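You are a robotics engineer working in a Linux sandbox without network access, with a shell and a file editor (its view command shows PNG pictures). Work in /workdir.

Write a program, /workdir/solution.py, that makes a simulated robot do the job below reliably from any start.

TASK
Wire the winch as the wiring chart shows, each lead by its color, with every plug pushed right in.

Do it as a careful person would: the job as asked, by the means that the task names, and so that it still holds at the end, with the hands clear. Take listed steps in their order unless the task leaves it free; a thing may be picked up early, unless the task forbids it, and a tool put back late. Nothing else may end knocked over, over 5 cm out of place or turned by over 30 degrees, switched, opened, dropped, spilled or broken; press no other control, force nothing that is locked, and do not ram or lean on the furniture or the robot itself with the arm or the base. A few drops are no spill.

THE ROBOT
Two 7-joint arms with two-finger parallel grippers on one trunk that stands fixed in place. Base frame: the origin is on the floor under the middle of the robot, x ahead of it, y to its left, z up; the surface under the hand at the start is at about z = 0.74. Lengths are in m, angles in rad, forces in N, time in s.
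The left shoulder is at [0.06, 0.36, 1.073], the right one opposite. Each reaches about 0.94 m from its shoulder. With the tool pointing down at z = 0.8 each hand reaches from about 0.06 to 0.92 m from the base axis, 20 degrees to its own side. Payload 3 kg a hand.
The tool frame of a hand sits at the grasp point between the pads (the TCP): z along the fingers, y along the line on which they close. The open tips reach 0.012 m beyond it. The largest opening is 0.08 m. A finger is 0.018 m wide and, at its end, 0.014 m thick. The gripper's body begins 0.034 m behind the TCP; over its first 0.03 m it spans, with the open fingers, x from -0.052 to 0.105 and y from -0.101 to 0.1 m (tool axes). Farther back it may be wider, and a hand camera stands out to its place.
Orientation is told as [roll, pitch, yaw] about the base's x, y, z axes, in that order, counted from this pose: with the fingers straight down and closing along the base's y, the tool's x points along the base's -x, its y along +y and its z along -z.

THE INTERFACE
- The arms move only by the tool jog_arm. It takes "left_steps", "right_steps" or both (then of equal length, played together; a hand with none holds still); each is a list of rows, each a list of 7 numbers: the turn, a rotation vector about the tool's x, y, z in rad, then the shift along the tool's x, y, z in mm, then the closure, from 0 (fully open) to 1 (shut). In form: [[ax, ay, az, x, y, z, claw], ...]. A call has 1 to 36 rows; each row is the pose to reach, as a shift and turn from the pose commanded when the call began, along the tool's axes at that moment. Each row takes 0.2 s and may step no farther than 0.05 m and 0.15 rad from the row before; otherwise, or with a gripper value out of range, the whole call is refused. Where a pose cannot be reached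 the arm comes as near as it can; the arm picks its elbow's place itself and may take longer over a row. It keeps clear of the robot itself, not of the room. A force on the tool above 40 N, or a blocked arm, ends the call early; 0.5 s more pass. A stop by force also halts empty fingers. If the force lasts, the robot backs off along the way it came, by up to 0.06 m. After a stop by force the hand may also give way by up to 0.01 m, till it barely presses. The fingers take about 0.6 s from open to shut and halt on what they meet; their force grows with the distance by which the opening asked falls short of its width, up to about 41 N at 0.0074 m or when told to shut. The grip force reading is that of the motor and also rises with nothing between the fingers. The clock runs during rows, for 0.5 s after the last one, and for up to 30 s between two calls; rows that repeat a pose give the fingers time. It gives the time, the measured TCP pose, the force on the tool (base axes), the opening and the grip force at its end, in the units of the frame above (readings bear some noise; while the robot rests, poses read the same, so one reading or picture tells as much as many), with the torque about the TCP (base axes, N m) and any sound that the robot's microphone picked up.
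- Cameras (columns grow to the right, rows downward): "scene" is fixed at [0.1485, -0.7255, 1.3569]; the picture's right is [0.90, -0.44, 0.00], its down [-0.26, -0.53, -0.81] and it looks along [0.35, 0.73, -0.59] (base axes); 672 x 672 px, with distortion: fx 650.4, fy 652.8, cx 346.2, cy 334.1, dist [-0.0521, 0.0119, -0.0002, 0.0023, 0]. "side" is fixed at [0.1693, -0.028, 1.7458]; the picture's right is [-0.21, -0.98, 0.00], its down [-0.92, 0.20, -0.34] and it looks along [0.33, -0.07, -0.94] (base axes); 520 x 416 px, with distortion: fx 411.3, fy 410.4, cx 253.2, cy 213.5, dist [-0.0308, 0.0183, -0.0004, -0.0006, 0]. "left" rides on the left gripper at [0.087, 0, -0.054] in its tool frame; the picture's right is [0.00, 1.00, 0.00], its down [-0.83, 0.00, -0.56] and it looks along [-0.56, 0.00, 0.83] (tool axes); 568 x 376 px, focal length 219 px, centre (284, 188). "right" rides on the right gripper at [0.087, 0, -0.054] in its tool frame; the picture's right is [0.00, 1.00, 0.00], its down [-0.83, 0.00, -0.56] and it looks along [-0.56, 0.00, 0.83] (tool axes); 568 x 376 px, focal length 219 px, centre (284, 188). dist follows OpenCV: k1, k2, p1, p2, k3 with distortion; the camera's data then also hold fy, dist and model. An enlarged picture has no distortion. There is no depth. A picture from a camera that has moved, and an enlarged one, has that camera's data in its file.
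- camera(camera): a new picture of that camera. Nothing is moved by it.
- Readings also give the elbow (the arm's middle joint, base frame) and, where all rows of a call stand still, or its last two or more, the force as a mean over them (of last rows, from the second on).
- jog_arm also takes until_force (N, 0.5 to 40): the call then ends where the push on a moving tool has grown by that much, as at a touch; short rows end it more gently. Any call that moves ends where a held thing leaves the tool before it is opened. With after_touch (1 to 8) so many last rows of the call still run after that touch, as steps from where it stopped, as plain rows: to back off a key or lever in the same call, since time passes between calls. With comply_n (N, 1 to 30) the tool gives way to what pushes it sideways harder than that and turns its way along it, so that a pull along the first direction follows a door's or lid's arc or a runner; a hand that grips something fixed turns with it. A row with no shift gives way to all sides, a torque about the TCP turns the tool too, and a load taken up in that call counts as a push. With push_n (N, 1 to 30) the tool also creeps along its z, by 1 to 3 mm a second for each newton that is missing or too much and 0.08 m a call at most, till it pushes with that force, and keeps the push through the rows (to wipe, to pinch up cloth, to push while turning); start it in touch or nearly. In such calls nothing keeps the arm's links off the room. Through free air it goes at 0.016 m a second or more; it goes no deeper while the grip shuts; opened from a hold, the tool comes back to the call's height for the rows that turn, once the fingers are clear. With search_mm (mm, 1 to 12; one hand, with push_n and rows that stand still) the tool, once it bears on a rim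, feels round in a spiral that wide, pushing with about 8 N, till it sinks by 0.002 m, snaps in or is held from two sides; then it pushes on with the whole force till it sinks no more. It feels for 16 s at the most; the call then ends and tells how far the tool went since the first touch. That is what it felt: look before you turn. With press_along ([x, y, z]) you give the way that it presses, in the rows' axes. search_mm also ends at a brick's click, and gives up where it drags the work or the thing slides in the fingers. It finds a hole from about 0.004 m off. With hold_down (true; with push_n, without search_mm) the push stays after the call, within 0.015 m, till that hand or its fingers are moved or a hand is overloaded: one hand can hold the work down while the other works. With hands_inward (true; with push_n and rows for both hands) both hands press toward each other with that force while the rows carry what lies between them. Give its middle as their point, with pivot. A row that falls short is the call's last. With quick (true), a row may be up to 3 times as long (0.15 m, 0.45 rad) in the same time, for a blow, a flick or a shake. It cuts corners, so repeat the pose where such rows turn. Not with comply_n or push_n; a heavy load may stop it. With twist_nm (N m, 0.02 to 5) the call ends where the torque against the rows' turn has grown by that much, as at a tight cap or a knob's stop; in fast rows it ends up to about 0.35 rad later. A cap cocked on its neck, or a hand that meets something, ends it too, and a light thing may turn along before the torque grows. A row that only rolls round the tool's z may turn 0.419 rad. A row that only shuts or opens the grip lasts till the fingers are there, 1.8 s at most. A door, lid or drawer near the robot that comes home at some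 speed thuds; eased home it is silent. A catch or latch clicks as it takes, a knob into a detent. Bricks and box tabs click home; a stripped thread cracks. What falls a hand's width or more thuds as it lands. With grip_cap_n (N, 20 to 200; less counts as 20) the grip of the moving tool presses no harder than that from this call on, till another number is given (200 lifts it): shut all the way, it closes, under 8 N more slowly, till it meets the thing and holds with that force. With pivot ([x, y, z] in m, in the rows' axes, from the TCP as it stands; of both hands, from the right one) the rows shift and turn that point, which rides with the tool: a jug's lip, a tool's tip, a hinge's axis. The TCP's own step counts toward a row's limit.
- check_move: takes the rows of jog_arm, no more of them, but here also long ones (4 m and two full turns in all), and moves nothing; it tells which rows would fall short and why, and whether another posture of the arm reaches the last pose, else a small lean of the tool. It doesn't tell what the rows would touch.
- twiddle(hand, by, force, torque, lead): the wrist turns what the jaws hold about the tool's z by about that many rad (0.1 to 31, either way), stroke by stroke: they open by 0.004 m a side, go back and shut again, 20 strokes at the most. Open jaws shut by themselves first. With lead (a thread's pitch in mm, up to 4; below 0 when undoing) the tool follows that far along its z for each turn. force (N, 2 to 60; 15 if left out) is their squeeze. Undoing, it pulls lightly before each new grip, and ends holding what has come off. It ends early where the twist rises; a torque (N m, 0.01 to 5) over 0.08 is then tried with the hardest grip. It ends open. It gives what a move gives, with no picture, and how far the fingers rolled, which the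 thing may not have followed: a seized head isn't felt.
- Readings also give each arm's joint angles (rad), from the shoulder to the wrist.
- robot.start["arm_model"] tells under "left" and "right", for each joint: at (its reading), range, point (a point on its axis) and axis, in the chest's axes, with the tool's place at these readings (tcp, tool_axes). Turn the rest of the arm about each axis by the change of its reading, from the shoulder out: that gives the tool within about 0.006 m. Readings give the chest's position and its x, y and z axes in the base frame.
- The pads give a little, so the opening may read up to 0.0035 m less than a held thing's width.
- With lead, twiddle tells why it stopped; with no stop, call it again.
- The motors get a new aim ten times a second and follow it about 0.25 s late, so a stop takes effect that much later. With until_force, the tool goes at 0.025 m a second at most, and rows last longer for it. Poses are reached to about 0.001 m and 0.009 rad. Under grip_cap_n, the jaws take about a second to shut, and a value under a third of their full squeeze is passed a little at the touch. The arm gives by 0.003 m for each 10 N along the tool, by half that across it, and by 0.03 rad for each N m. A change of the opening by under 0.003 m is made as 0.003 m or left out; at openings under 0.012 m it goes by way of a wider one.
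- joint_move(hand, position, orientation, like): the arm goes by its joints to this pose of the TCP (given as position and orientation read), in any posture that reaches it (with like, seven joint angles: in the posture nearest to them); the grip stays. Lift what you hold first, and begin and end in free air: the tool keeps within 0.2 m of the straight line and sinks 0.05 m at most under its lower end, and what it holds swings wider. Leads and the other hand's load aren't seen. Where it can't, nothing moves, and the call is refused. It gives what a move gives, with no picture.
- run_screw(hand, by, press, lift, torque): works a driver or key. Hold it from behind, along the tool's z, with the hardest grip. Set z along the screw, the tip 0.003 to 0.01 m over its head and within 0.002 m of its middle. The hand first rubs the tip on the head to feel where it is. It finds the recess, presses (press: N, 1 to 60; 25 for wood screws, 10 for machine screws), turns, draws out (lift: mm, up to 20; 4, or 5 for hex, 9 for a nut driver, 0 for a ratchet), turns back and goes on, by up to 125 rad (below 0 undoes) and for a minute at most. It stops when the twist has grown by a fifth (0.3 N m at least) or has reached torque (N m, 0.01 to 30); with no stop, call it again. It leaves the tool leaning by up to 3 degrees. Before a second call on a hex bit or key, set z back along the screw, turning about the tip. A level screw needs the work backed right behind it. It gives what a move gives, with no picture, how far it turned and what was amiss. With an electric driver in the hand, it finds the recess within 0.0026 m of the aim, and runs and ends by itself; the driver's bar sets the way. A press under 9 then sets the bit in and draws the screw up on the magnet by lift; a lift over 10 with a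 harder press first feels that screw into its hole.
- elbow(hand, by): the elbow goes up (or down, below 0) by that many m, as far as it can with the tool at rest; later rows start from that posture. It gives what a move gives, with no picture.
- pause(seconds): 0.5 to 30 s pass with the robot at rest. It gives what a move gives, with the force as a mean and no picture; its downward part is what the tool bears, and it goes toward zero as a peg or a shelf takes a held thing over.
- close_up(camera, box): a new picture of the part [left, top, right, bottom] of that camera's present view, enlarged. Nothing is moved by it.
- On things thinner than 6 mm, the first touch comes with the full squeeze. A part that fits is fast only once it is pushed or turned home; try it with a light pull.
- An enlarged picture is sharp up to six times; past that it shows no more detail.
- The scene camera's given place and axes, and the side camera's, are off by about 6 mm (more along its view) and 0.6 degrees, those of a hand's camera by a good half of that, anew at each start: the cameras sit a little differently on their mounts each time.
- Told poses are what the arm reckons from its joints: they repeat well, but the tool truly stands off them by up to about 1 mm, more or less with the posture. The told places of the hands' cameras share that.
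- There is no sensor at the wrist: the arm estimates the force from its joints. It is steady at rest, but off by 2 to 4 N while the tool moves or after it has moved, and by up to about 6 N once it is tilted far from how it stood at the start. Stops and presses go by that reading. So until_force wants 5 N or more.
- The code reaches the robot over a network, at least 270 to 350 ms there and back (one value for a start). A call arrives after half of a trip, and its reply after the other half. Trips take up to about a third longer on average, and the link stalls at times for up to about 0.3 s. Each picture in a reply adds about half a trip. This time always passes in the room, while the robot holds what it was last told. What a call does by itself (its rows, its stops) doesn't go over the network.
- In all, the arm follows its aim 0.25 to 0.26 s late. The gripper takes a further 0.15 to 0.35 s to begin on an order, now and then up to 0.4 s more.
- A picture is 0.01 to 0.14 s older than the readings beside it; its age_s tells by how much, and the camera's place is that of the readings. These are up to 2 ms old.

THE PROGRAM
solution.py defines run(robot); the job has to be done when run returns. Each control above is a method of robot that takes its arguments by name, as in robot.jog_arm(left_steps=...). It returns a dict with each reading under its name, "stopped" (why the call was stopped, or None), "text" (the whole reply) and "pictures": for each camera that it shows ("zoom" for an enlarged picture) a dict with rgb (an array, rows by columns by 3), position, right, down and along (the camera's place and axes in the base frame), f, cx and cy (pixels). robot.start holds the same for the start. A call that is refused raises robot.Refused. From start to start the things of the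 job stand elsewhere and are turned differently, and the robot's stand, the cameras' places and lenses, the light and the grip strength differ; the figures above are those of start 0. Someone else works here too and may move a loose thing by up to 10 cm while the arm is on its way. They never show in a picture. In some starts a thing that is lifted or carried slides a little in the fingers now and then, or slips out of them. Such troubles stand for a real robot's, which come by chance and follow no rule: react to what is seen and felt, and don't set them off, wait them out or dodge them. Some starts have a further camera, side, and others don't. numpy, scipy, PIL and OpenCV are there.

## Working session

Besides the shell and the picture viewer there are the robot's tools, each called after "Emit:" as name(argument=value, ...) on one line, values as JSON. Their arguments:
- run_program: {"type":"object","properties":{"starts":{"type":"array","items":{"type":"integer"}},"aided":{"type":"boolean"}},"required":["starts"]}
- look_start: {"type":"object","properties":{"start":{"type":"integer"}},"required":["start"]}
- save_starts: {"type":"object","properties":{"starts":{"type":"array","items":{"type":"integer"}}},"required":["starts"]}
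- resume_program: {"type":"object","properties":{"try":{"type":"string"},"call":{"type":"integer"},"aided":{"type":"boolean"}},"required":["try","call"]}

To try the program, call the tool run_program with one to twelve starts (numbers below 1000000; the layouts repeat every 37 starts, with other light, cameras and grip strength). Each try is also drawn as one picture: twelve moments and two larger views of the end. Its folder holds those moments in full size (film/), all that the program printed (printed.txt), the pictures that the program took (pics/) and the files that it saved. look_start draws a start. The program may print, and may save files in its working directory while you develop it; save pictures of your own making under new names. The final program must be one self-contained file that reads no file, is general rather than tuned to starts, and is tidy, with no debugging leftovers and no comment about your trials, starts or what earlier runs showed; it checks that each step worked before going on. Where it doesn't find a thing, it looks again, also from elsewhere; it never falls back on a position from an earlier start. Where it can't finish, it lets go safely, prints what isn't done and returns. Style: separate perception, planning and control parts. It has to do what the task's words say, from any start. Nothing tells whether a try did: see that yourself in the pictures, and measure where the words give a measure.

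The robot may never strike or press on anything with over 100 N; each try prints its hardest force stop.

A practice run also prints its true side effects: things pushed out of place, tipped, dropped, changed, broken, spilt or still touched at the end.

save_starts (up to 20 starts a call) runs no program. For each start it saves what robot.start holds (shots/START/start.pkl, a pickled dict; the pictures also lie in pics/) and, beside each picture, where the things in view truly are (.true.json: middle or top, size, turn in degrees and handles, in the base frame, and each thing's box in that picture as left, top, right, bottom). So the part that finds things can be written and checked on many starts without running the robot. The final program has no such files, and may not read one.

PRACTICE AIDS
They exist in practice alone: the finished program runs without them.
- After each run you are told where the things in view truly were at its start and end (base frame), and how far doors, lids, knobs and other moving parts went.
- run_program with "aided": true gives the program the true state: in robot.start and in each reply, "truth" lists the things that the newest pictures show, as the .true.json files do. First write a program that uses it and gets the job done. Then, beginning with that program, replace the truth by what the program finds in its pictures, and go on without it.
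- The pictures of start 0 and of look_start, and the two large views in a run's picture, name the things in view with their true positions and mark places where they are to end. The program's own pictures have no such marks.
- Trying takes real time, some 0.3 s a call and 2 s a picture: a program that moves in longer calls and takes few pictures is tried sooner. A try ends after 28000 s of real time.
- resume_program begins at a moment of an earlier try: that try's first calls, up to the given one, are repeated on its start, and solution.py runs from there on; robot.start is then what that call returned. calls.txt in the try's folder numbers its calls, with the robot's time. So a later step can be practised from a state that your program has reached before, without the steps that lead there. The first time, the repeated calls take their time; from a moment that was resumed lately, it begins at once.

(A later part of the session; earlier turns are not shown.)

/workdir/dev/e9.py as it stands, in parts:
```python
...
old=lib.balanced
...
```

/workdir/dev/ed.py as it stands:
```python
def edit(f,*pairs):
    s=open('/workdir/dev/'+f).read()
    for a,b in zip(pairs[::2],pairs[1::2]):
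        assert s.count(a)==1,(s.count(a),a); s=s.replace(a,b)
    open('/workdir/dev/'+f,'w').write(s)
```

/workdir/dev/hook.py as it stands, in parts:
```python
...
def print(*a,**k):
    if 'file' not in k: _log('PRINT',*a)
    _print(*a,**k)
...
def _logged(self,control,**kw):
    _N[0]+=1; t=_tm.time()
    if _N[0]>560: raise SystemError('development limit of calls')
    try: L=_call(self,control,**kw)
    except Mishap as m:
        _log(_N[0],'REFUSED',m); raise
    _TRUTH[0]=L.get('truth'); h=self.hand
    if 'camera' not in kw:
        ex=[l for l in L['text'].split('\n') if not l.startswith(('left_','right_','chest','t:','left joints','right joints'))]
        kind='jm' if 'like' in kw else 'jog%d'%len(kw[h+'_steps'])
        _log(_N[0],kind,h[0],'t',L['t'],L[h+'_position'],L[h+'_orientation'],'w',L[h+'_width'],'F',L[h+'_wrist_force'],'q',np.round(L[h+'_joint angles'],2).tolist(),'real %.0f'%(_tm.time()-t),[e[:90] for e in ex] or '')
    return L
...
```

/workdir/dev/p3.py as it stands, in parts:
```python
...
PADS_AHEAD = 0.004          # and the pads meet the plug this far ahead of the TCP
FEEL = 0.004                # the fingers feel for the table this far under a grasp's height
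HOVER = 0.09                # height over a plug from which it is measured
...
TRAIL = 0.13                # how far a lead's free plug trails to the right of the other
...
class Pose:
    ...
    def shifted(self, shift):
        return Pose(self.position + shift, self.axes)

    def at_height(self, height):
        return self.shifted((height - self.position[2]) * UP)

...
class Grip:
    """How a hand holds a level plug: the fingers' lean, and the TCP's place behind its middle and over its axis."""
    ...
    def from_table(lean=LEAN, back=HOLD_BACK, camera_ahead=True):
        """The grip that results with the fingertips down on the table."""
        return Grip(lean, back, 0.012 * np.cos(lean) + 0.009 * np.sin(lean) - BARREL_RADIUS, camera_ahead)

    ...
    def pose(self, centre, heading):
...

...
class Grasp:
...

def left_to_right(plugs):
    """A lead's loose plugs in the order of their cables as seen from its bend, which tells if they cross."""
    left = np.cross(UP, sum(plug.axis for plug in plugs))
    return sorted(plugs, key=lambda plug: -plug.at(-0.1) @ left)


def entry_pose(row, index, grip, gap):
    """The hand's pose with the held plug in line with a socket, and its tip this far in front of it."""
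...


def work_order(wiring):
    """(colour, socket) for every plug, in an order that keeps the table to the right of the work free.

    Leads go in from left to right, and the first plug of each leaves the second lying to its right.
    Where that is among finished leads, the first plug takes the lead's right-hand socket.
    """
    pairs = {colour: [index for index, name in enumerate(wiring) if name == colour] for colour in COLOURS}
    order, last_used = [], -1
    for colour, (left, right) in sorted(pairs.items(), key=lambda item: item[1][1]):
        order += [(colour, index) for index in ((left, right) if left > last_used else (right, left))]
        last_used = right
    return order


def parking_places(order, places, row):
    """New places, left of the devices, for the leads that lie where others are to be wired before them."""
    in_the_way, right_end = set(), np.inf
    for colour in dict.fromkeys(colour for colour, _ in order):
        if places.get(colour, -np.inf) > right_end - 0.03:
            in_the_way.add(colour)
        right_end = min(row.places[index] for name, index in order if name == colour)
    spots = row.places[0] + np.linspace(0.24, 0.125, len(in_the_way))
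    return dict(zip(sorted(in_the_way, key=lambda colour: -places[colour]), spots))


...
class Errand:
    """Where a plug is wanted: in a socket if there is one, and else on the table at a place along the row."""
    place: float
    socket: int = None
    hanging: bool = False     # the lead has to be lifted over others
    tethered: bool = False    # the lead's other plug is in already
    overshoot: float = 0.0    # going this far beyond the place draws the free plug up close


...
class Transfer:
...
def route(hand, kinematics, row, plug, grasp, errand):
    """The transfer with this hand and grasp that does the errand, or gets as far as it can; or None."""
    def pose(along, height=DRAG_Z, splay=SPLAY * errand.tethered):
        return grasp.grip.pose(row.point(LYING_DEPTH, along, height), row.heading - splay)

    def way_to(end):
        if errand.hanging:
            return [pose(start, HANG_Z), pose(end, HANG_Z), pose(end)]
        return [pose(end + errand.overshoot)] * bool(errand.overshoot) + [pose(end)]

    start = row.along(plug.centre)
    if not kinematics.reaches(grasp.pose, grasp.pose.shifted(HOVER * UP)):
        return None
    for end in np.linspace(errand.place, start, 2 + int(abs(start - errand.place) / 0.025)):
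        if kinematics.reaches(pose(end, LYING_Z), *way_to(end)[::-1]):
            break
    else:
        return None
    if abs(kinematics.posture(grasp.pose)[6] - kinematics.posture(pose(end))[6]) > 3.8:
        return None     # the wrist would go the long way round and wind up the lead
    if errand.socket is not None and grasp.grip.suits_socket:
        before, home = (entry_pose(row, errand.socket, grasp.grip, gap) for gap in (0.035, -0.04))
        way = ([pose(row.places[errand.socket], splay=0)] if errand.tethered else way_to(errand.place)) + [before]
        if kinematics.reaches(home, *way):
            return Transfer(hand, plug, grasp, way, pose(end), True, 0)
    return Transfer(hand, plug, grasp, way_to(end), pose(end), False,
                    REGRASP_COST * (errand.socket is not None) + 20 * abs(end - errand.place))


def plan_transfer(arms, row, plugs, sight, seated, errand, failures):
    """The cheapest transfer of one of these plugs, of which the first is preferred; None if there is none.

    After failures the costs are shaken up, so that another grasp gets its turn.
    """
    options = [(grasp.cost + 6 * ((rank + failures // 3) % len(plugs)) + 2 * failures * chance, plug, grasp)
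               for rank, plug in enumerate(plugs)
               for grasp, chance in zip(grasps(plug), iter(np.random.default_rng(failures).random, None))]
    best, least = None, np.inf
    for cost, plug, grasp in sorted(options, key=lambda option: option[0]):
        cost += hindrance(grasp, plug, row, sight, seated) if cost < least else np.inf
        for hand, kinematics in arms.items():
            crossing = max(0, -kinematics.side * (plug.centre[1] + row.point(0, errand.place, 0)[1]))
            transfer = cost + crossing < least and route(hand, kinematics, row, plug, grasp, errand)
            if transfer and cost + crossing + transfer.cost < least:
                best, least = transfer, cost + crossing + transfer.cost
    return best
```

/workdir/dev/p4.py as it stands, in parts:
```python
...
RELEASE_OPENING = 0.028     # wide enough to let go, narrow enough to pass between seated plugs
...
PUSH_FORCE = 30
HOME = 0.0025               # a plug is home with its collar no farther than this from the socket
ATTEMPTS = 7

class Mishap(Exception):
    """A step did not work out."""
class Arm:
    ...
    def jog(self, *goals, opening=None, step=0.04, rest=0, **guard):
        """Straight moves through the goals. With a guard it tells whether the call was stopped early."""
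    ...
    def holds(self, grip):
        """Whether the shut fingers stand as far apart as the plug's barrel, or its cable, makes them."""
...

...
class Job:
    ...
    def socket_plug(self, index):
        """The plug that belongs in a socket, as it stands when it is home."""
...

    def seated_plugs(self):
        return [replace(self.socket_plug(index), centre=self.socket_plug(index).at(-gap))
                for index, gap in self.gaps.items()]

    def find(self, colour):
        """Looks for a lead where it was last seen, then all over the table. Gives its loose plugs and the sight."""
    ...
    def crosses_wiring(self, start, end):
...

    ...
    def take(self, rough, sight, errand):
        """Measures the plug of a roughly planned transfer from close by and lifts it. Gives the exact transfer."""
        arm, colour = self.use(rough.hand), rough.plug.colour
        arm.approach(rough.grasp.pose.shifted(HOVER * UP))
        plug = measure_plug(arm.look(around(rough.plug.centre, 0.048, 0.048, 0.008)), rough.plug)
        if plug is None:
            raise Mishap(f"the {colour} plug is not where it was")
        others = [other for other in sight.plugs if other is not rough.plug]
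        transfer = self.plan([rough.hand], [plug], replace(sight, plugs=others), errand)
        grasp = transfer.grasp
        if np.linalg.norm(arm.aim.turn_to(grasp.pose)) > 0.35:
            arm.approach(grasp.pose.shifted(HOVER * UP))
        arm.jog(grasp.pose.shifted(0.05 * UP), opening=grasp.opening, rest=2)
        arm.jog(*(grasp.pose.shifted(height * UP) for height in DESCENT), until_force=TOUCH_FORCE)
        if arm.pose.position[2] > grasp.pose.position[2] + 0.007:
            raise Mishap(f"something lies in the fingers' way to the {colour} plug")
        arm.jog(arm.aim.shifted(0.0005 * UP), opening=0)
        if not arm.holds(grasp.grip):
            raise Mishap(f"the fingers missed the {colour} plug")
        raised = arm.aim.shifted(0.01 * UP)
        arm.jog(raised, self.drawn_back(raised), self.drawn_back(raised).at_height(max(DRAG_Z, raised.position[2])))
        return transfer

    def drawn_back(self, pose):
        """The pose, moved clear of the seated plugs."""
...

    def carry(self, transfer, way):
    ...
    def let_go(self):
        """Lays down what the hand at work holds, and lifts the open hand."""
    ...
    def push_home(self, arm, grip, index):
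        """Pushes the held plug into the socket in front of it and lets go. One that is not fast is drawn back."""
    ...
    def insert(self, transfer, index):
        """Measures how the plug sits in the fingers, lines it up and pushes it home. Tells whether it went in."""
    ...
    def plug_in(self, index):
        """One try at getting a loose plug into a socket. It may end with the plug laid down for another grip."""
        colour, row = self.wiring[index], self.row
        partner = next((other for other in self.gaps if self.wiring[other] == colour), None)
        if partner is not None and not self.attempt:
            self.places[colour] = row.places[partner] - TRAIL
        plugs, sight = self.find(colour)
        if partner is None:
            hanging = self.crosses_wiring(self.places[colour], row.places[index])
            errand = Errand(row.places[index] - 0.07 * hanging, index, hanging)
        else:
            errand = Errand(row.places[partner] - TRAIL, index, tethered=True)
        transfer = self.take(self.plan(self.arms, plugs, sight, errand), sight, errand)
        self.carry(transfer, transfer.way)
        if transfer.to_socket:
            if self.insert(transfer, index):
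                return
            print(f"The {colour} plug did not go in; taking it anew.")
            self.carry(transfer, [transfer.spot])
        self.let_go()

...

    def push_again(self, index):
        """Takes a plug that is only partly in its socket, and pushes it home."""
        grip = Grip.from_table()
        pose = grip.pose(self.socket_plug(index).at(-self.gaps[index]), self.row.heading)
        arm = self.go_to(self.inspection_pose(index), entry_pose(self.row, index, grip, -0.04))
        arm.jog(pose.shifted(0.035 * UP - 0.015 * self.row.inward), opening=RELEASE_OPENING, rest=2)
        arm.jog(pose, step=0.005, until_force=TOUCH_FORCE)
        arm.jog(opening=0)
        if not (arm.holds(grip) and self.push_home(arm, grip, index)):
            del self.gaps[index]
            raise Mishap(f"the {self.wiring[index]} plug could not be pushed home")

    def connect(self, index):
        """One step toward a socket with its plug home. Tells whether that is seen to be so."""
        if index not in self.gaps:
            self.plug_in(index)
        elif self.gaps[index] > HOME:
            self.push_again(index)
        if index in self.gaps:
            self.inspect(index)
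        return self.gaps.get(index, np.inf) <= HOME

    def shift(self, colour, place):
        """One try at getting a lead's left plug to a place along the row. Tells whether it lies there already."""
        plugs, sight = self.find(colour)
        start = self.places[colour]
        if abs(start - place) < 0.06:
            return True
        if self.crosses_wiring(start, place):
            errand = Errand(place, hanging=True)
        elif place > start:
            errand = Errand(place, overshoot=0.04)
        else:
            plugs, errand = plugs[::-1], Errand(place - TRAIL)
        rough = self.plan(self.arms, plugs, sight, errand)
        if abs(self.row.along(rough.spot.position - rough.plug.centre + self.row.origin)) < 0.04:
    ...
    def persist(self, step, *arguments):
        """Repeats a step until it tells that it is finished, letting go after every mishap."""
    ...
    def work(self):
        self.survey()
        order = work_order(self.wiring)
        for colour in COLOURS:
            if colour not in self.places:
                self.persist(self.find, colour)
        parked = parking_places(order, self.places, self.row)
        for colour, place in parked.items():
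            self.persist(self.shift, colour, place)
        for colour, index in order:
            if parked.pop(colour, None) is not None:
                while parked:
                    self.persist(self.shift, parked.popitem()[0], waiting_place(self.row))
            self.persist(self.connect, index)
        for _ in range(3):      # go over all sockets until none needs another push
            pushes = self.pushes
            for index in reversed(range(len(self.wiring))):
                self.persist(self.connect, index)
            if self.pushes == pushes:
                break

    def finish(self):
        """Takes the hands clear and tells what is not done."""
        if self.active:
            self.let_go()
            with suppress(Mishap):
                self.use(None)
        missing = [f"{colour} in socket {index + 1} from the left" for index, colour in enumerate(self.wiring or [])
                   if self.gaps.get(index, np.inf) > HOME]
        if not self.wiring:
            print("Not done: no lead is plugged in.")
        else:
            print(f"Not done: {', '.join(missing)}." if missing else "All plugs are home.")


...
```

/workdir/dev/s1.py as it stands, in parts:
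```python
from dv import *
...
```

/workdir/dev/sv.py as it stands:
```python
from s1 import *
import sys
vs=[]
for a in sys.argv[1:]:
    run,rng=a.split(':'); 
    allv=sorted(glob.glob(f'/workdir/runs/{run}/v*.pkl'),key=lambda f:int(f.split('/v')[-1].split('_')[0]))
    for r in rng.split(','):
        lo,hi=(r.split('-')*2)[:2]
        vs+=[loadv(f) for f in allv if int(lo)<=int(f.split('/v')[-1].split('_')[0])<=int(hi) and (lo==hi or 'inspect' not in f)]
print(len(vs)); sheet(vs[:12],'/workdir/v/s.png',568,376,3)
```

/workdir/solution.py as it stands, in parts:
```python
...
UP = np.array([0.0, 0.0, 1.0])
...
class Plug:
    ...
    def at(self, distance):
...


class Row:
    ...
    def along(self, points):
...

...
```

View /workdir/v/s.png

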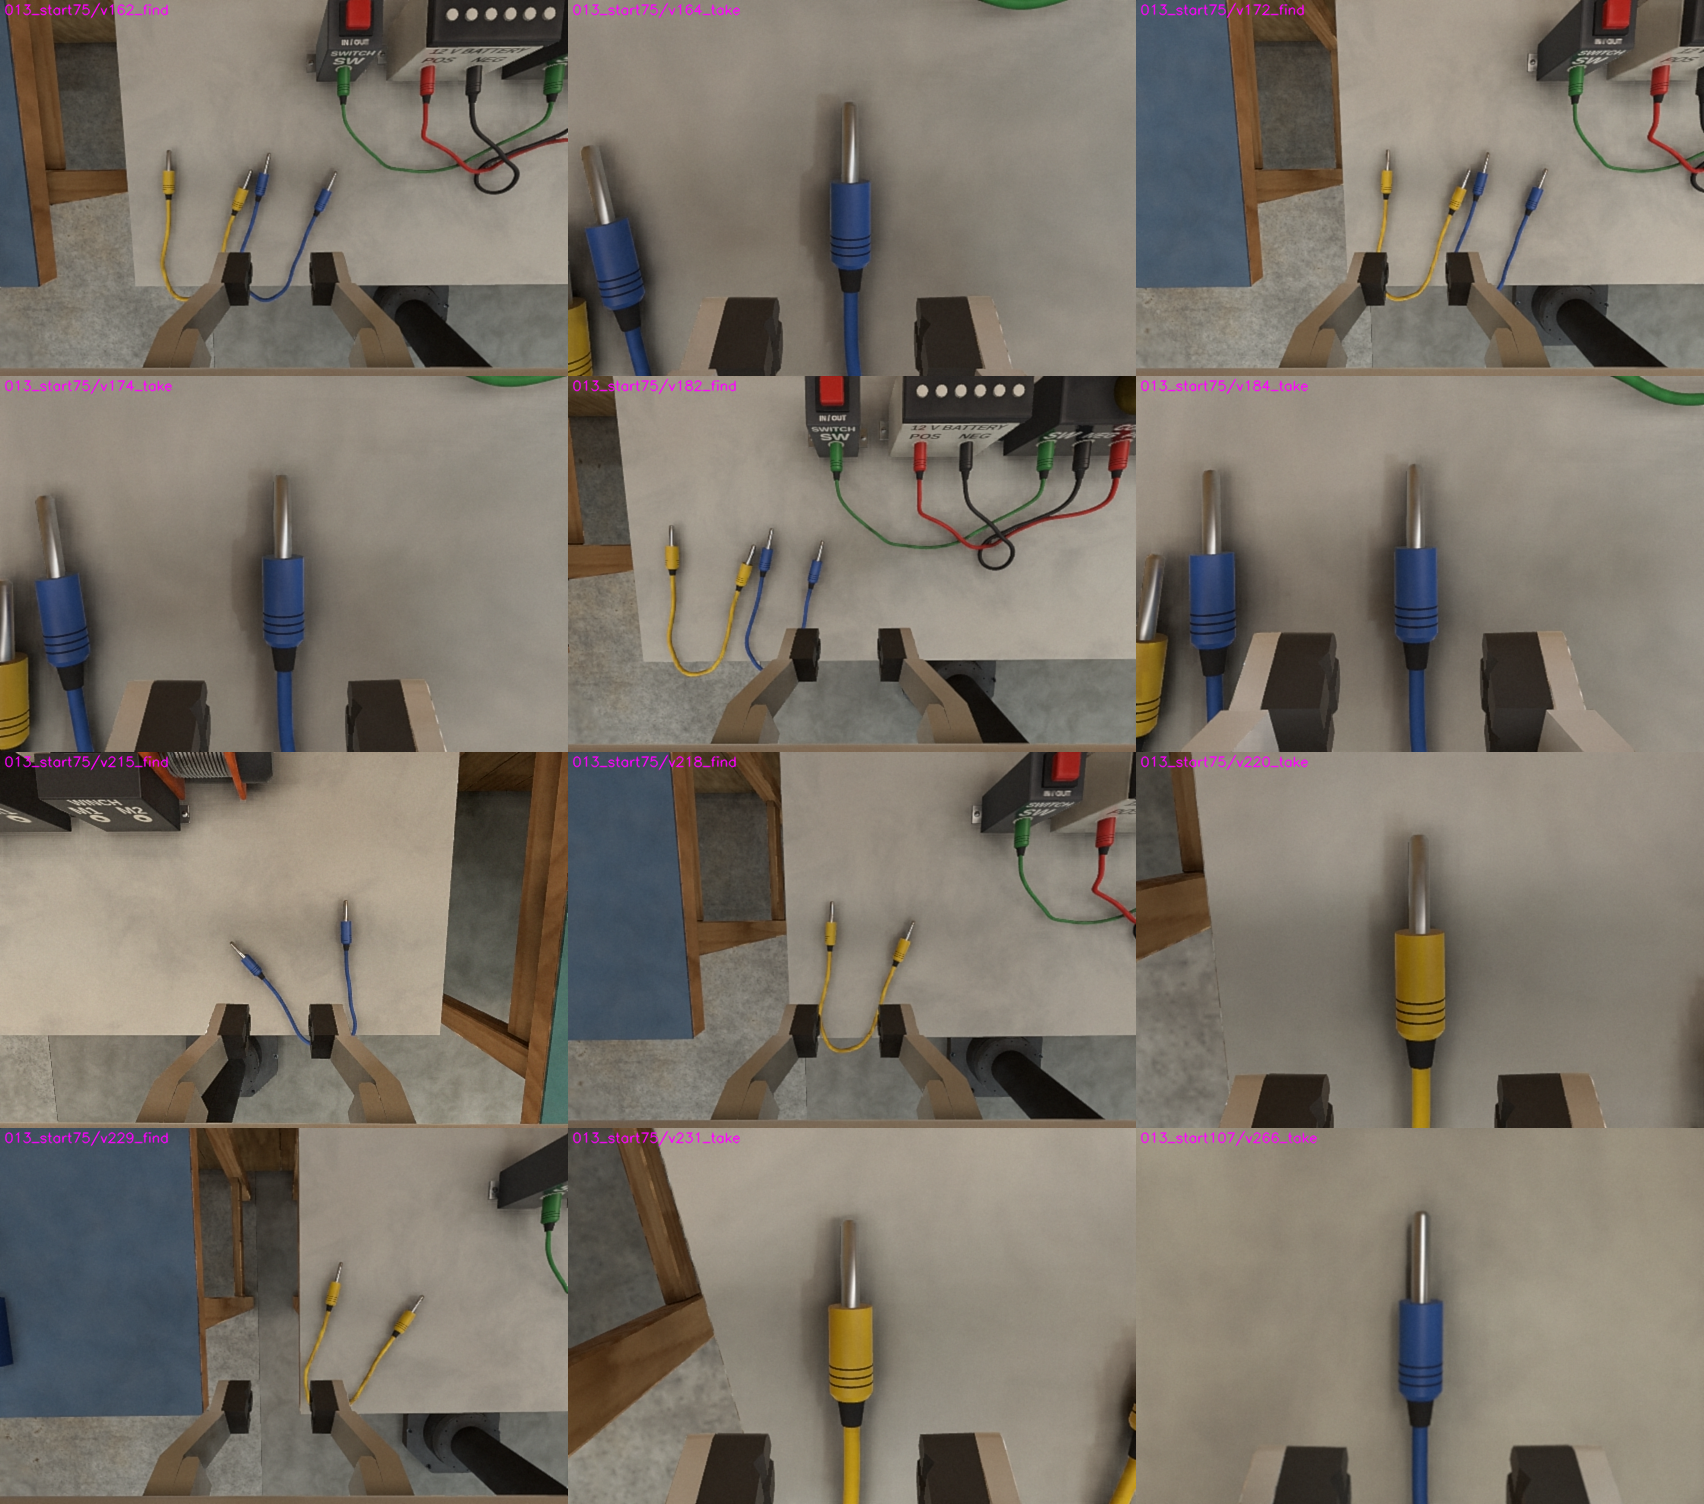

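```bash
cd /workdir/dev && python - <<'E'
from ed import edit
edit('p3.py',
"FEEL = 0.004 ","FEEL = 0.002 ",
'''def left_to_right(plugs):
    """A lead's loose plugs in the order of their cables as seen from its bend, which tells if they cross."""
    left = np.cross(UP, sum(plug.axis for plug in plugs))
    return sorted(plugs, key=lambda plug: -plug.at(-0.1) @ left)
''','''def left_to_right(plugs, place=0.0):
    """A lead's loose plugs in their order as seen from its bend, going by this place on their axes."""
    left = np.cross(UP, sum(plug.axis for plug in plugs))
    return sorted(plugs, key=lambda plug: -plug.at(place) @ left)


def crossed(plugs):
    """Whether the cables of a lead's loose plugs cross behind them."""
    return left_to_right(plugs)[0] is not left_to_right(plugs, -0.1)[0]
''',
'''        way = ([pose(row.places[errand.socket], splay=0)] if errand.tethered else way_to(errand.place)) + [before]
''','''        way = way_to(errand.place) * errand.hanging + [pose(row.places[errand.socket], splay=0), before]
''',
'''    hanging: bool = False     # the lead has to be lifted over others
''','''    hanging: bool = False     # the lead has to be lifted high, over others or to unwind
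''',
'''    options = [(grasp.cost''','''    if errand.hanging:
        plugs = sorted(plugs, key=lambda plug: abs(row.along(plug.centre)))     # away from the table's ends
    options = [(grasp.cost''')
edit('p4.py',
"ATTEMPTS = 7","ATTEMPTS = 11",
"arm.jog(arm.aim.shifted(0.0005 * UP), opening=0)","arm.jog(arm.aim.at_height(arm.pose.position[2] + 0.0005), opening=0)",
'''        if partner is not None and not self.attempt:
            self.places[colour] = row.places[partner] - TRAIL
        plugs, sight = self.find(colour)
        if partner is None:
            hanging = self.crosses_wiring(self.places[colour], row.places[index])
            errand = Errand(row.places[index] - 0.07 * hanging, index, hanging)
        else:
            errand = Errand(row.places[partner] - TRAIL, index, tethered=True)
''','''        if partner is not None and self.attempt in (3, 7):
            self.lay_out_anew(partner)
            return
        plugs, sight = self.find(colour)
        if partner is not None:
            errand = Errand(row.places[partner] - TRAIL, index, tethered=True)
        elif crossed(plugs) or self.crosses_wiring(self.places[colour], row.places[index]):
            errand = Errand(min(self.places[colour], row.places[index] - 0.07), index, hanging=True)
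        else:
            errand = Errand(row.places[index], index)
''',
'''            if self.insert(transfer, index):
                return
''','''            if self.insert(transfer, index):
                self.places[colour] = row.places[index] - TRAIL
                return
''',
'''    def push_again(self, index):
        """Takes a plug that is only partly in its socket, and pushes it home."""
        grip = Grip.from_table()
''','''    def grip_seated(self, index):
        """Shuts a hand on the plug that stands in a socket."""
        grip = Grip.from_table()
''',
'''        arm.jog(opening=0)
        if not (arm.holds(grip) and self.push_home(arm, grip, index)):
            del self.gaps[index]
            raise Mishap(f"the {self.wiring[index]} plug could not be pushed home")

    def connect(self, index):
        """One step toward a socket with its plug home. Tells whether that is seen to be so."""
''','''        arm.jog(opening=0)
        return arm, Grasp(pose, self.row.heading, RELEASE_OPENING, grip, 0)

    def push_again(self, index):
        """Takes a plug that is only partly in its socket, and pushes it home."""
        arm, grasp = self.grip_seated(index)
        if not (arm.holds(grasp.grip) and self.push_home(arm, grasp.grip, index)):
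            del self.gaps[index]
            raise Mishap(f"the {self.wiring[index]} plug could not be pushed home")

    def lay_out_anew(self, index):
        """Pulls a lead's one seated plug, and lifts the lead high to free its other plug before laying it down."""
        print(f"Laying the {self.wiring[index]} lead out anew.")
        arm, grasp = self.grip_seated(index)
        errand = Errand(self.row.places[index] - TRAIL, hanging=True)
        transfer = route(arm.hand, arm.kinematics, self.row, self.socket_plug(index), grasp, errand)
        pulled = entry_pose(self.row, index, grasp.grip, 0.035)
        if transfer and arm.holds(grasp.grip) and not arm.jog(pulled, step=0.003, until_force=PUSH_FORCE + 8):
            del self.gaps[index]
            self.carry(transfer, [self.drawn_back(pulled)] + transfer.way)
        else:
            arm.jog(opening=RELEASE_OPENING, rest=1)
        self.let_go()

    def connect(self, *sockets):
        """One step toward having the plugs home in these sockets, in turn. Tells whether that is seen to be so."""
        index = next((index for index in sockets if not self.is_home(index)), sockets[-1])
''',
'''        return self.gaps.get(index, np.inf) <= HOME

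    def shift''','''        return all(map(self.is_home, sockets))

    def wire(self, first, second):
        self.persist(self.connect, first)
        self.persist(self.connect, first, second)

    def shift''',
'''    def seated_plugs(self):''','''    def is_home(self, index):
        return self.gaps.get(index, np.inf) <= HOME

    def seated_plugs(self):''',
'''        for colour, index in order:
''','''        for colour, sockets in order.items():
''',
'''            self.persist(self.connect, index)
        for _ in range(3):''','''            self.wire(*sockets)
        for _ in range(3):''',
'''            for index in reversed(range(len(self.wiring))):
                self.persist(self.connect, index)
''','''            for sockets in reversed(order.values()):
                self.wire(*sockets)
''',
"                   if self.gaps.get(index, np.inf) > HOME]","                   if not self.is_home(index)]")
edit('p3.py',
'''    """(colour, socket) for every plug, in an order that keeps the table to the right of the work free.
''','''    """The colours with their two sockets, in an order that keeps the table to the right of the work free.
''',
"    order, last_used = [], -1","    order, last_used = {}, -1",
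"        order += [(colour, index) for index in ((left, right) if left > last_used else (right, left))]","        order[colour] = (left, right) if left > last_used else (right, left)",
'''    for colour in dict.fromkeys(colour for colour, _ in order):
''','''    for colour, sockets in order.items():
''',
"        right_end = min(row.places[index] for name, index in order if name == colour)","        right_end = row.places[max(sockets)]")
E
cat > force.py <<'E'

# ===== experiment: natural triggers on two layouts, forced unplugging elsewhere =====
_run2=run
def run(robot):
    global crossed
    c=[t['centre'] for t in robot.start['truth'] if t['name']=='red bullet plug']
    natural=any(abs(p[0]-a)<0.004 and abs(p[1]-b)<0.004 for p in c for a,b in((0.514,-0.24),(0.697,-0.223)))
    crossed=lambda plugs:False
    if not natural:
        done=set(); old=Job.plug_in
        def plug_in(self,index):
            colour=self.wiring[index]; partner=next((o for o in self.gaps if self.wiring[o]==colour),None)
            if partner is not None and colour not in done:
                done.add(colour); return self.lay_out_anew(partner)
            return old(self,index)
        Job.plug_in=plug_in
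    _run2(robot)
E
sed -i 's/_N\[0\]>560/_N[0]>650/' hook.py; cat mk.sh; sh mk.sh hook.py force.py; python -c "import lib"; tail -5 ../solution.py
```

```text
cd /workdir/dev; cat p0.py p1.py $( [ -f p2.py ] && echo p2.py ) p3.py p4.py > lib.py; cat lib.py "$@" > ../solution.py; python -m py_compile ../solution.py; python -m pyflakes lib.py 2>/dev/null
            if partner is not None and colour not in done:
                done.add(colour); return self.lay_out_anew(partner)
            return old(self,index)
        Job.plug_in=plug_in
    _run2(robot)
```

Emit:
run_program(starts=[109,96,74,108], aided=true)

```text
start 109: the program crashed; ended at 1294 s after 650 calls; force stops 2, the hardest at 54 N; side effects: ww red lead b is still touched; picture: runs/014_start109/film.png
truly, at the start (base frame, m): green winch lead middle [0.488, 0.039, 0.743]; green bullet plug middle [0.603, 0.005, 0.747], turned -122.0 degrees; green bullet plug middle [0.569, -0.049, 0.747], turned -122.0 degrees; red winch lead middle [0.399, -0.23, 0.745]; red bullet plug middle [0.514, -0.24, 0.747], turned 92.0 degrees; red bullet plug middle [0.479, -0.298, 0.75], turned 41.0 degrees; black winch lead middle [0.456, -0.155, 0.744]; black bullet plug middle [0.567, -0.11, 0.747], turned -83.0 degrees; black bullet plug middle [0.574, -0.173, 0.747], turned -83.0 degrees; yellow winch lead middle [0.439, 0.29, 0.744]; yellow bullet plug middle [0.553, 0.324, 0.747], turned -89.0 degrees; yellow bullet plug middle [0.555, 0.26, 0.747], turned -89.0 degrees; blue winch lead middle [0.505, 0.187, 0.744]; blue bullet plug middle [0.622, 0.214, 0.747], turned -92.0 degrees; blue bullet plug middle [0.619, 0.151, 0.747], turned -92.0 degrees
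truly, at the end (base frame, m): green winch lead middle [0.591, 0.218, 0.768]; green bullet plug middle [0.684, 0.345, 0.782], turned -89.0 degrees; green bullet plug middle [0.679, 0.09, 0.782], turned -91.0 degrees; red winch lead middle [0.599, -0.008, 0.782]; red bullet plug middle [0.647, -0.019, 0.747], turned -161.0 degrees; red bullet plug middle [0.684, 0.0, 0.782], turned 89.0 degrees; black winch lead middle [0.595, 0.133, 0.767]; black bullet plug middle [0.684, 0.045, 0.782], turned -91.0 degrees; black bullet plug middle [0.684, 0.187, 0.782], turned -89.0 degrees; yellow winch lead middle [0.586, -0.146, 0.765]; yellow bullet plug middle [0.684, -0.189, 0.782], turned -91.0 degrees; yellow bullet plug middle [0.684, -0.09, 0.782], turned -89.0 degrees; blue winch lead middle [0.585, -0.134, 0.776]; blue bullet plug middle [0.684, -0.241, 0.782], turned -91.0 degrees; blue bullet plug middle [0.684, -0.045, 0.782], turned -89.0 degrees
g was seen.
Trying again: the right hand fell short: out of reach.
Trying again: the right hand fell short: stopped in row 1 (right hand): the force on the tool passed its limit at 40 N (the readings are from after the stop); the commanded pose is now the measured one.
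Trying again: a call was refused: it found no way there; nothing moved.
Trying again: a call was refused: it found no way there; nothing moved.
Laying the red lead out anew.
Trying again: no hand can take the red plug.
Trying again: no loose red plug was seen.
Laying the red lead out anew.
Trying again: no hand can take the red plug.
Trying again: no hand can take the red plug.
Trying again: no hand can take the red plug.
Trying again: no hand can take the red plug.
Trying again: no hand can take the red plug.
Laying the red lead out anew.
Traceback (most recent call last):
  File "solution.py", line 1331, in run
    _run2(robot)
    ~~~~~^^^^^^^
  File "solution.py", line 1311, in run
    try: _run(robot)
         ~~~~^^^^^^^
  File "solution.py", line 1248, in run
    job.work()
    ~~~~~~~~^^
  File "solution.py", line 1227, in work
    self.wire(*sockets)
    ~~~~~~~~~^^^^^^^^^^
  File "solution.py", line 1178, in wire
    self.persist(self.connect, first, second)
    ~~~~~~~~~~~~^^^^^^^^^^^^^^^^^^^^^^^^^^^^^
  File "solution.py", line 1204, in persist
    if step(*arguments):
       ~~~~^^^^^^^^^^^^
  File "solution.py", line 1169, in connect
    self.plug_in(index)
    ~~~~~~~~~~~~^^^^^^^
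  File "solution.py", line 1103, in plug_in
    self.lay_out_anew(partner)
    ~~~~~~~~~~~~~~~~~^^^^^^^^^
  File "solution.py", line 1158, in lay_out_anew
    if transfer and arm.holds(grasp.grip) and not arm.jog(pulled, step=0.003, until_force=PUSH_FORCE + 8):
                                                  ~~~~~~~^^^^^^^^^^^^^^^^^^^^^^^^^^^^^^^^^^^^^^^^^^^^^^^^
  File "solution.py", line 849, in jog
    self.reply = self.call(self.robot.jog_arm, **{f"{self.hand}_steps": rows}, **guard)
                 ~~~~~~~~~^^^^^^^^^^^^^^^^^^^^^^^^^^^^^^^^^^^^^^^^^^^^^^^^^^^^^^^^^^^^^
  File "solution.py", line 1267, in _logged
    if _N[0]>650: raise SystemError('development limit of calls')
                  ^^^^^^^^^^^^^^^^^^^^^^^^^^^^^^^^^^^^^^^^^^^^^^^
SystemError: development limit of calls

start 96: the program crashed; ended at 1314 s after 650 calls; force stops 0; side effects: ww black lead a on the floor; ww black lead b on the floor; picture: runs/014_start96/film.png
truly, at the start (base frame, m): green winch lead middle [0.578, -0.05, 0.745]; green bullet plug middle [0.659, 0.04, 0.747], turned -56.0 degrees; green bullet plug middle [0.687, -0.009, 0.748], turned -55.0 degrees; red winch lead middle [0.588, -0.274, 0.744]; red bullet plug middle [0.697, -0.223, 0.747], turned -80.0 degrees; red bullet plug middle [0.707, -0.286, 0.747], turned -80.0 degrees; black winch lead middle [0.614, -0.102, 0.745]; black bullet plug middle [0.732, -0.081, 0.747], turned -94.0 degrees; black bullet plug middle [0.726, -0.142, 0.747], turned -94.0 degrees; yellow winch lead middle [0.588, 0.241, 0.744]; yellow bullet plug middle [0.698, 0.289, 0.747], turned -81.0 degrees; yellow bullet plug middle [0.707, 0.226, 0.747], turned -82.0 degrees; blue winch lead middle [0.53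, 0.123, 0.745]; blue bullet plug middle [0.642, 0.135, 0.748], turned 105.0 degrees; blue bullet plug middle [0.631, 0.09, 0.751], turned 63.0 degrees
truly, at the end (base frame, m): green winch lead middle [0.711, 0.208, 0.766]; green bullet plug middle [0.784, 0.09, 0.782], turned -90.0 degrees; green bullet plug middle [0.784, 0.345, 0.782], turned -90.0 degrees; red winch lead middle [0.588, -0.274, 0.744]; red bullet plug middle [0.697, -0.223, 0.747], turned -80.0 degrees; red bullet plug middle [0.707, -0.286, 0.747], turned -80.0 degrees; black winch lead middle [0.392, 0.224, 0.005]; black bullet plug middle [0.504, 0.253, 0.009], turned 134.0 degrees; black bullet plug middle [0.467, 0.325, 0.008], turned 125.0 degrees; yellow winch lead middle [0.536, 0.564, 0.744]; yellow bullet plug middle [0.656, 0.581, 0.747], turned -98.0 degrees; yellow bullet plug middle [0.641, 0.502, 0.747], turned -107.0 degrees; blue winch lead middle [0.543, 0.481, 0.747]; blue bullet plug middle [0.645, 0.42, 0.748], turned 72.0 degrees; blue bullet plug middle [0.654, 0.459, 0.747], turned 63.0 degrees
Laying the green lead out anew.
Trying again: no loose black plug was seen.
Trying again: no loose black plug was seen.
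Trying again: no loose black plug was seen.
Trying again: no loose black plug was seen.
Trying again: no loose black plug was seen.
Trying again: no loose black plug was seen.
Trying again: no loose black plug was seen.
Trying again: no loose black plug was seen.
Trying again: no loose black plug was seen.
Trying again: no loose black plug was seen.
Trying again: no loose black plug was seen.
Trying again: no loose black plug was seen.
Trying again: no loose black plug was seen.
Trying again: no loose black plug was seen.
Trying again: no loose black plug was seen.
Trying again: no loose black plug was seen.
Trying again: no loose black plug was seen.
Traceback (most recent call last):
  File "solution.py", line 1331, in run
    _run2(robot)
    ~~~~~^^^^^^^
  File "solution.py", line 1311, in run
    try: _run(robot)
         ~~~~^^^^^^^
  File "solution.py", line 1248, in run
    job.work()
    ~~~~~~~~^^
  File "solution.py", line 1223, in work
    self.wire(*sockets)
    ~~~~~~~~~^^^^^^^^^^
  File "solution.py", line 1178, in wire
    self.persist(self.connect, first, second)
    ~~~~~~~~~~~~^^^^^^^^^^^^^^^^^^^^^^^^^^^^^
  File "solution.py", line 1204, in persist
    if step(*arguments):
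       ~~~~^^^^^^^^^^^^
  File "solution.py", line 1169, in connect
    self.plug_in(index)
    ~~~~~~~~~~~~^^^^^^^
  File "solution.py", line 1105, in plug_in
    plugs, sight = self.find(colour)
                   ~~~~~~~~~^^^^^^^^
  File "solution.py", line 998, in find
    sight = scan_table(self.go_to(pose).look(), self.row, self.seated_plugs())
                       ~~~~~~~~~~~~~~~~~~~~~^^
  File "solution.py", line 1281, in _kept
    v=_look(self,points); v.truth=_TRUTH[0]; who=sys._getframe(1).f_code.co_name
  File "solution.py", line 884, in look
    picture = self.call(self.robot.camera, camera=self.hand)["pictures"][self.hand]
              ~~~~~~~~~^^^^^^^^^^^^^^^^^^^^^^^^^^^^^^^^^^^^^
  File "solution.py", line 1267, in _logged
    if _N[0]>650: raise SystemError('development limit of calls')
                  ^^^^^^^^^^^^^^^^^^^^^^^^^^^^^^^^^^^^^^^^^^^^^^^
SystemError: development limit of calls

start 74: the program ran to its end; ended at 884 s after 452 calls; force stops 0; side effects: none; picture: runs/014_start74/film.png
truly, at the start (base frame, m): green winch lead middle [0.416, -0.048, 0.743]; green bullet plug middle [0.536, -0.038, 0.747], turned -101.0 degrees; green bullet plug middle [0.524, -0.101, 0.747], turned -101.0 degrees; red winch lead middle [0.411, -0.377, 0.744]; red bullet plug middle [0.509, -0.308, 0.747], turned -70.0 degrees; red bullet plug middle [0.53, -0.368, 0.747], turned -70.0 degrees; black winch lead middle [0.429, -0.222, 0.744]; black bullet plug middle [0.54, -0.177, 0.747], turned -83.0 degrees; black bullet plug middle [0.547, -0.241, 0.747], turned -83.0 degrees; yellow winch lead middle [0.417, 0.24, 0.744]; yellow bullet plug middle [0.529, 0.282, 0.747], turned -85.0 degrees; yellow bullet plug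 middle [0.534, 0.218, 0.747], turned -85.0 degrees; blue winch lead middle [0.435, 0.089, 0.744]; blue bullet plug middle [0.527, 0.165, 0.747], turned -66.0 degrees; blue bullet plug middle [0.553, 0.106, 0.747], turned -66.0 degrees
truly, at the end (base frame, m): green winch lead middle [0.545, 0.169, 0.765]; green bullet plug middle [0.634, 0.295, 0.782], turned -90.0 degrees; green bullet plug middle [0.634, 0.04, 0.782], turned -90.0 degrees; red winch lead middle [0.544, 0.077, 0.764]; red bullet plug middle [0.634, -0.05, 0.782], turned -91.0 degrees; black winch lead middle [0.555, 0.088, 0.77]; black bullet plug middle [0.634, -0.005, 0.782], turned -91.0 degrees; black bullet plug middle [0.634, 0.137, 0.782], turned -90.0 degrees; yellow winch lead middle [0.521, -0.187, 0.765]; yellow bullet plug middle [0.634, -0.14, 0.782], turned -90.0 degrees; yellow bullet plug middle [0.634, -0.239, 0.782], turned -90.0 degrees; blue winch lead middle [0.541, -0.185, 0.773]; blue bullet plug middle [0.634, -0.291, 0.782], turned -91.0 degrees; blue bullet plug middle [0.634, -0.095, 0.782], turned -90.0 degrees
Laying the green lead out anew.
Laying the black lead out anew.
Laying the red lead out anew.
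Laying the yellow lead out anew.
Laying the blue lead out anew.
All plugs are home.

start 108: the program ran to its end; ended at 942 s after 453 calls; force stops 0; side effects: none; picture: runs/014_start108/film.png
truly, at the start (base frame, m): green winch lead middle [0.59, -0.035, 0.743]; green bullet plug middle [0.709, -0.05, 0.747], turned -113.0 degrees; green bullet plug middle [0.684, -0.109, 0.747], turned -113.0 degrees; red winch lead middle [0.576, -0.336, 0.744]; red bullet plug middle [0.695, -0.326, 0.747], turned -101.0 degrees; red bullet plug middle [0.683, -0.389, 0.747], turned -101.0 degrees; black winch lead middle [0.616, -0.17, 0.744]; black bullet plug middle [0.736, -0.16, 0.747], turned -101.0 degrees; black bullet plug middle [0.723, -0.223, 0.747], turned -101.0 degrees; yellow winch lead middle [0.515, 0.29, 0.744]; yellow bullet plug middle [0.627, 0.249, 0.747], turned -126.0 degrees; yellow bullet plug middle [0.59, 0.197, 0.747], turned -126.0 degrees; blue winch lead middle [0.586, 0.078, 0.744]; blue bullet plug middle [0.702, 0.105, 0.747], turned -92.0 degrees; blue bullet plug middle [0.7, 0.041, 0.747], turned -92.0 degrees
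truly, at the end (base frame, m): green winch lead middle [0.697, 0.174, 0.762]; green bullet plug middle [0.784, 0.295, 0.782], turned -90.0 degrees; green bullet plug middle [0.784, 0.04, 0.782], turned -90.0 degrees; red winch lead middle [0.695, 0.078, 0.763]; red bullet plug middle [0.784, -0.05, 0.782], turned -91.0 degrees; red bullet plug middle [0.784, 0.193, 0.782], turned -89.0 degrees; black winch lead middle [0.706, 0.089, 0.77]; black bullet plug middle [0.784, -0.005, 0.782], turned -91.0 degrees; black bullet plug middle [0.784, 0.137, 0.782], turned -90.0 degrees; yellow winch lead middle [0.672, -0.187, 0.763]; yellow bullet plug middle [0.784, -0.14, 0.782], turned -90.0 degrees; yellow bullet plug middle [0.784, -0.239, 0.782], turned -90.0 degrees; blue winch lead middle [0.689, -0.185, 0.772]; blue bullet plug middle [0.784, -0.291, 0.782], turned -90.0 degrees; blue bullet plug middle [0.784, -0.095, 0.782], turned -90.0 degrees
Laying the green lead out anew.
Laying the black lead out anew.
Laying the red lead out anew.
Laying the yellow lead out anew.
Laying the blue lead out anew.
All plugs are home.
```

```bash
cd /workdir/dev && grep -n "PRINT\|thud\|passed its" ../runs/014_start109/log.txt | sed -E "s/ q \[[^]]*\] real [0-9]+//" | cut -c1-170 | head -40; ls ../runs/014_start109/v*.pkl | sed 's/.*\/v//; s/.pkl//' | tr '\n' ' ' | cut -c380-1500; python sv.py 014_start109:165-260
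```

```text
237:PRINT Trying again: no hand can take the red plug.
250:PRINT Trying again: something lies in the fingers' way to the red plug.
253:PRINT Laying the red lead out anew.
303:PRINT Trying again: something lies in the fingers' way to the red plug.
321:239 jm l t 475.5 [0.5809, 0.1393, 0.8075] [0.0, 0.641, 3.123] w 0.0032 F [21.7, -22.4, -15.3] ['stops so far: 1, the hardest at 54 N', 'stopped (left hand): the force
322:PRINT Trying again: the left hand was stopped: stopped (left hand): the force on the tool passed its limit at 54 N (the readings are from after the stop); the command
326:PRINT Laying the red lead out anew.
397:PRINT Trying again: no loose red plug was seen.
433:PRINT Trying again: no loose red plug was seen.
534:PRINT Trying again: the right hand fell short: out of reach.
615:464 jog1 r t 930.1 [0.5623, -0.1318, 0.7612] [-0.005, 0.649, 2.042] w 0.0171 F [1.1, -1.8, 1.0] ['stops so far: 2, the hardest at 54 N', 'stopped in row 1 (right hand
616:PRINT Trying again: the right hand fell short: stopped in row 1 (right hand): the force on the tool passed its limit at 40 N (the readings are from after the stop); t
635:PRINT Trying again: a call was refused: it found no way there; nothing moved.
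655:PRINT Trying again: a call was refused: it found no way there; nothing moved.
659:PRINT Laying the red lead out anew.
713:PRINT Trying again: no hand can take the red plug.
747:PRINT Trying again: no loose red plug was seen.
750:PRINT Laying the red lead out anew.
798:PRINT Trying again: no hand can take the red plug.
805:PRINT Trying again: no hand can take the red plug.
844:PRINT Trying again: no hand can take the red plug.
851:PRINT Trying again: no hand can take the red plug.
858:PRINT Trying again: no hand can take the red plug.
861:PRINT Laying the red lead out anew.
inspect 148_find 150_find 152_take 162_find 164_find 166_find 168_find 171_find 174_find 177_find 181_find 183_take 203_find 205_take 212_insert 217_inspect 219_find 221_find 223_take 229_find 234_take 258_find 263_take 270_insert 275_inspect 277_find 279_find 281_find 283_find 286_find 289_find 292_find 294_find 303_find 305_find 308_find 310_find 313_find 316_find 319_find 321_find 330_find 332_take 348_find 352_take 363_find 366_find 368_take 382_insert 387_inspect 389_find 394_take 401_insert 409_inspect 411_find 413_take 420_insert 425_inspect 427_find 430_take 438_insert 444_inspect 446_inspect 448_inspect 450_inspect 452_inspect 454_inspect 456_find 459_take 468_find 473_take 485_find 488_take 514_find 519_take 531_insert 536_inspect 538_find 540_find 544_find 546_find 548_find 550_find 553_find 556_find 559_find 561_find 584_find 586_take 599_insert 604_inspect 606_find 610_find 614_inspect 616_inspect 620_inspect 622_inspect 624_inspect 626_inspect 628_inspect 630_inspect 632_inspect 634_find 636_find 640_find 644_find 
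16
```

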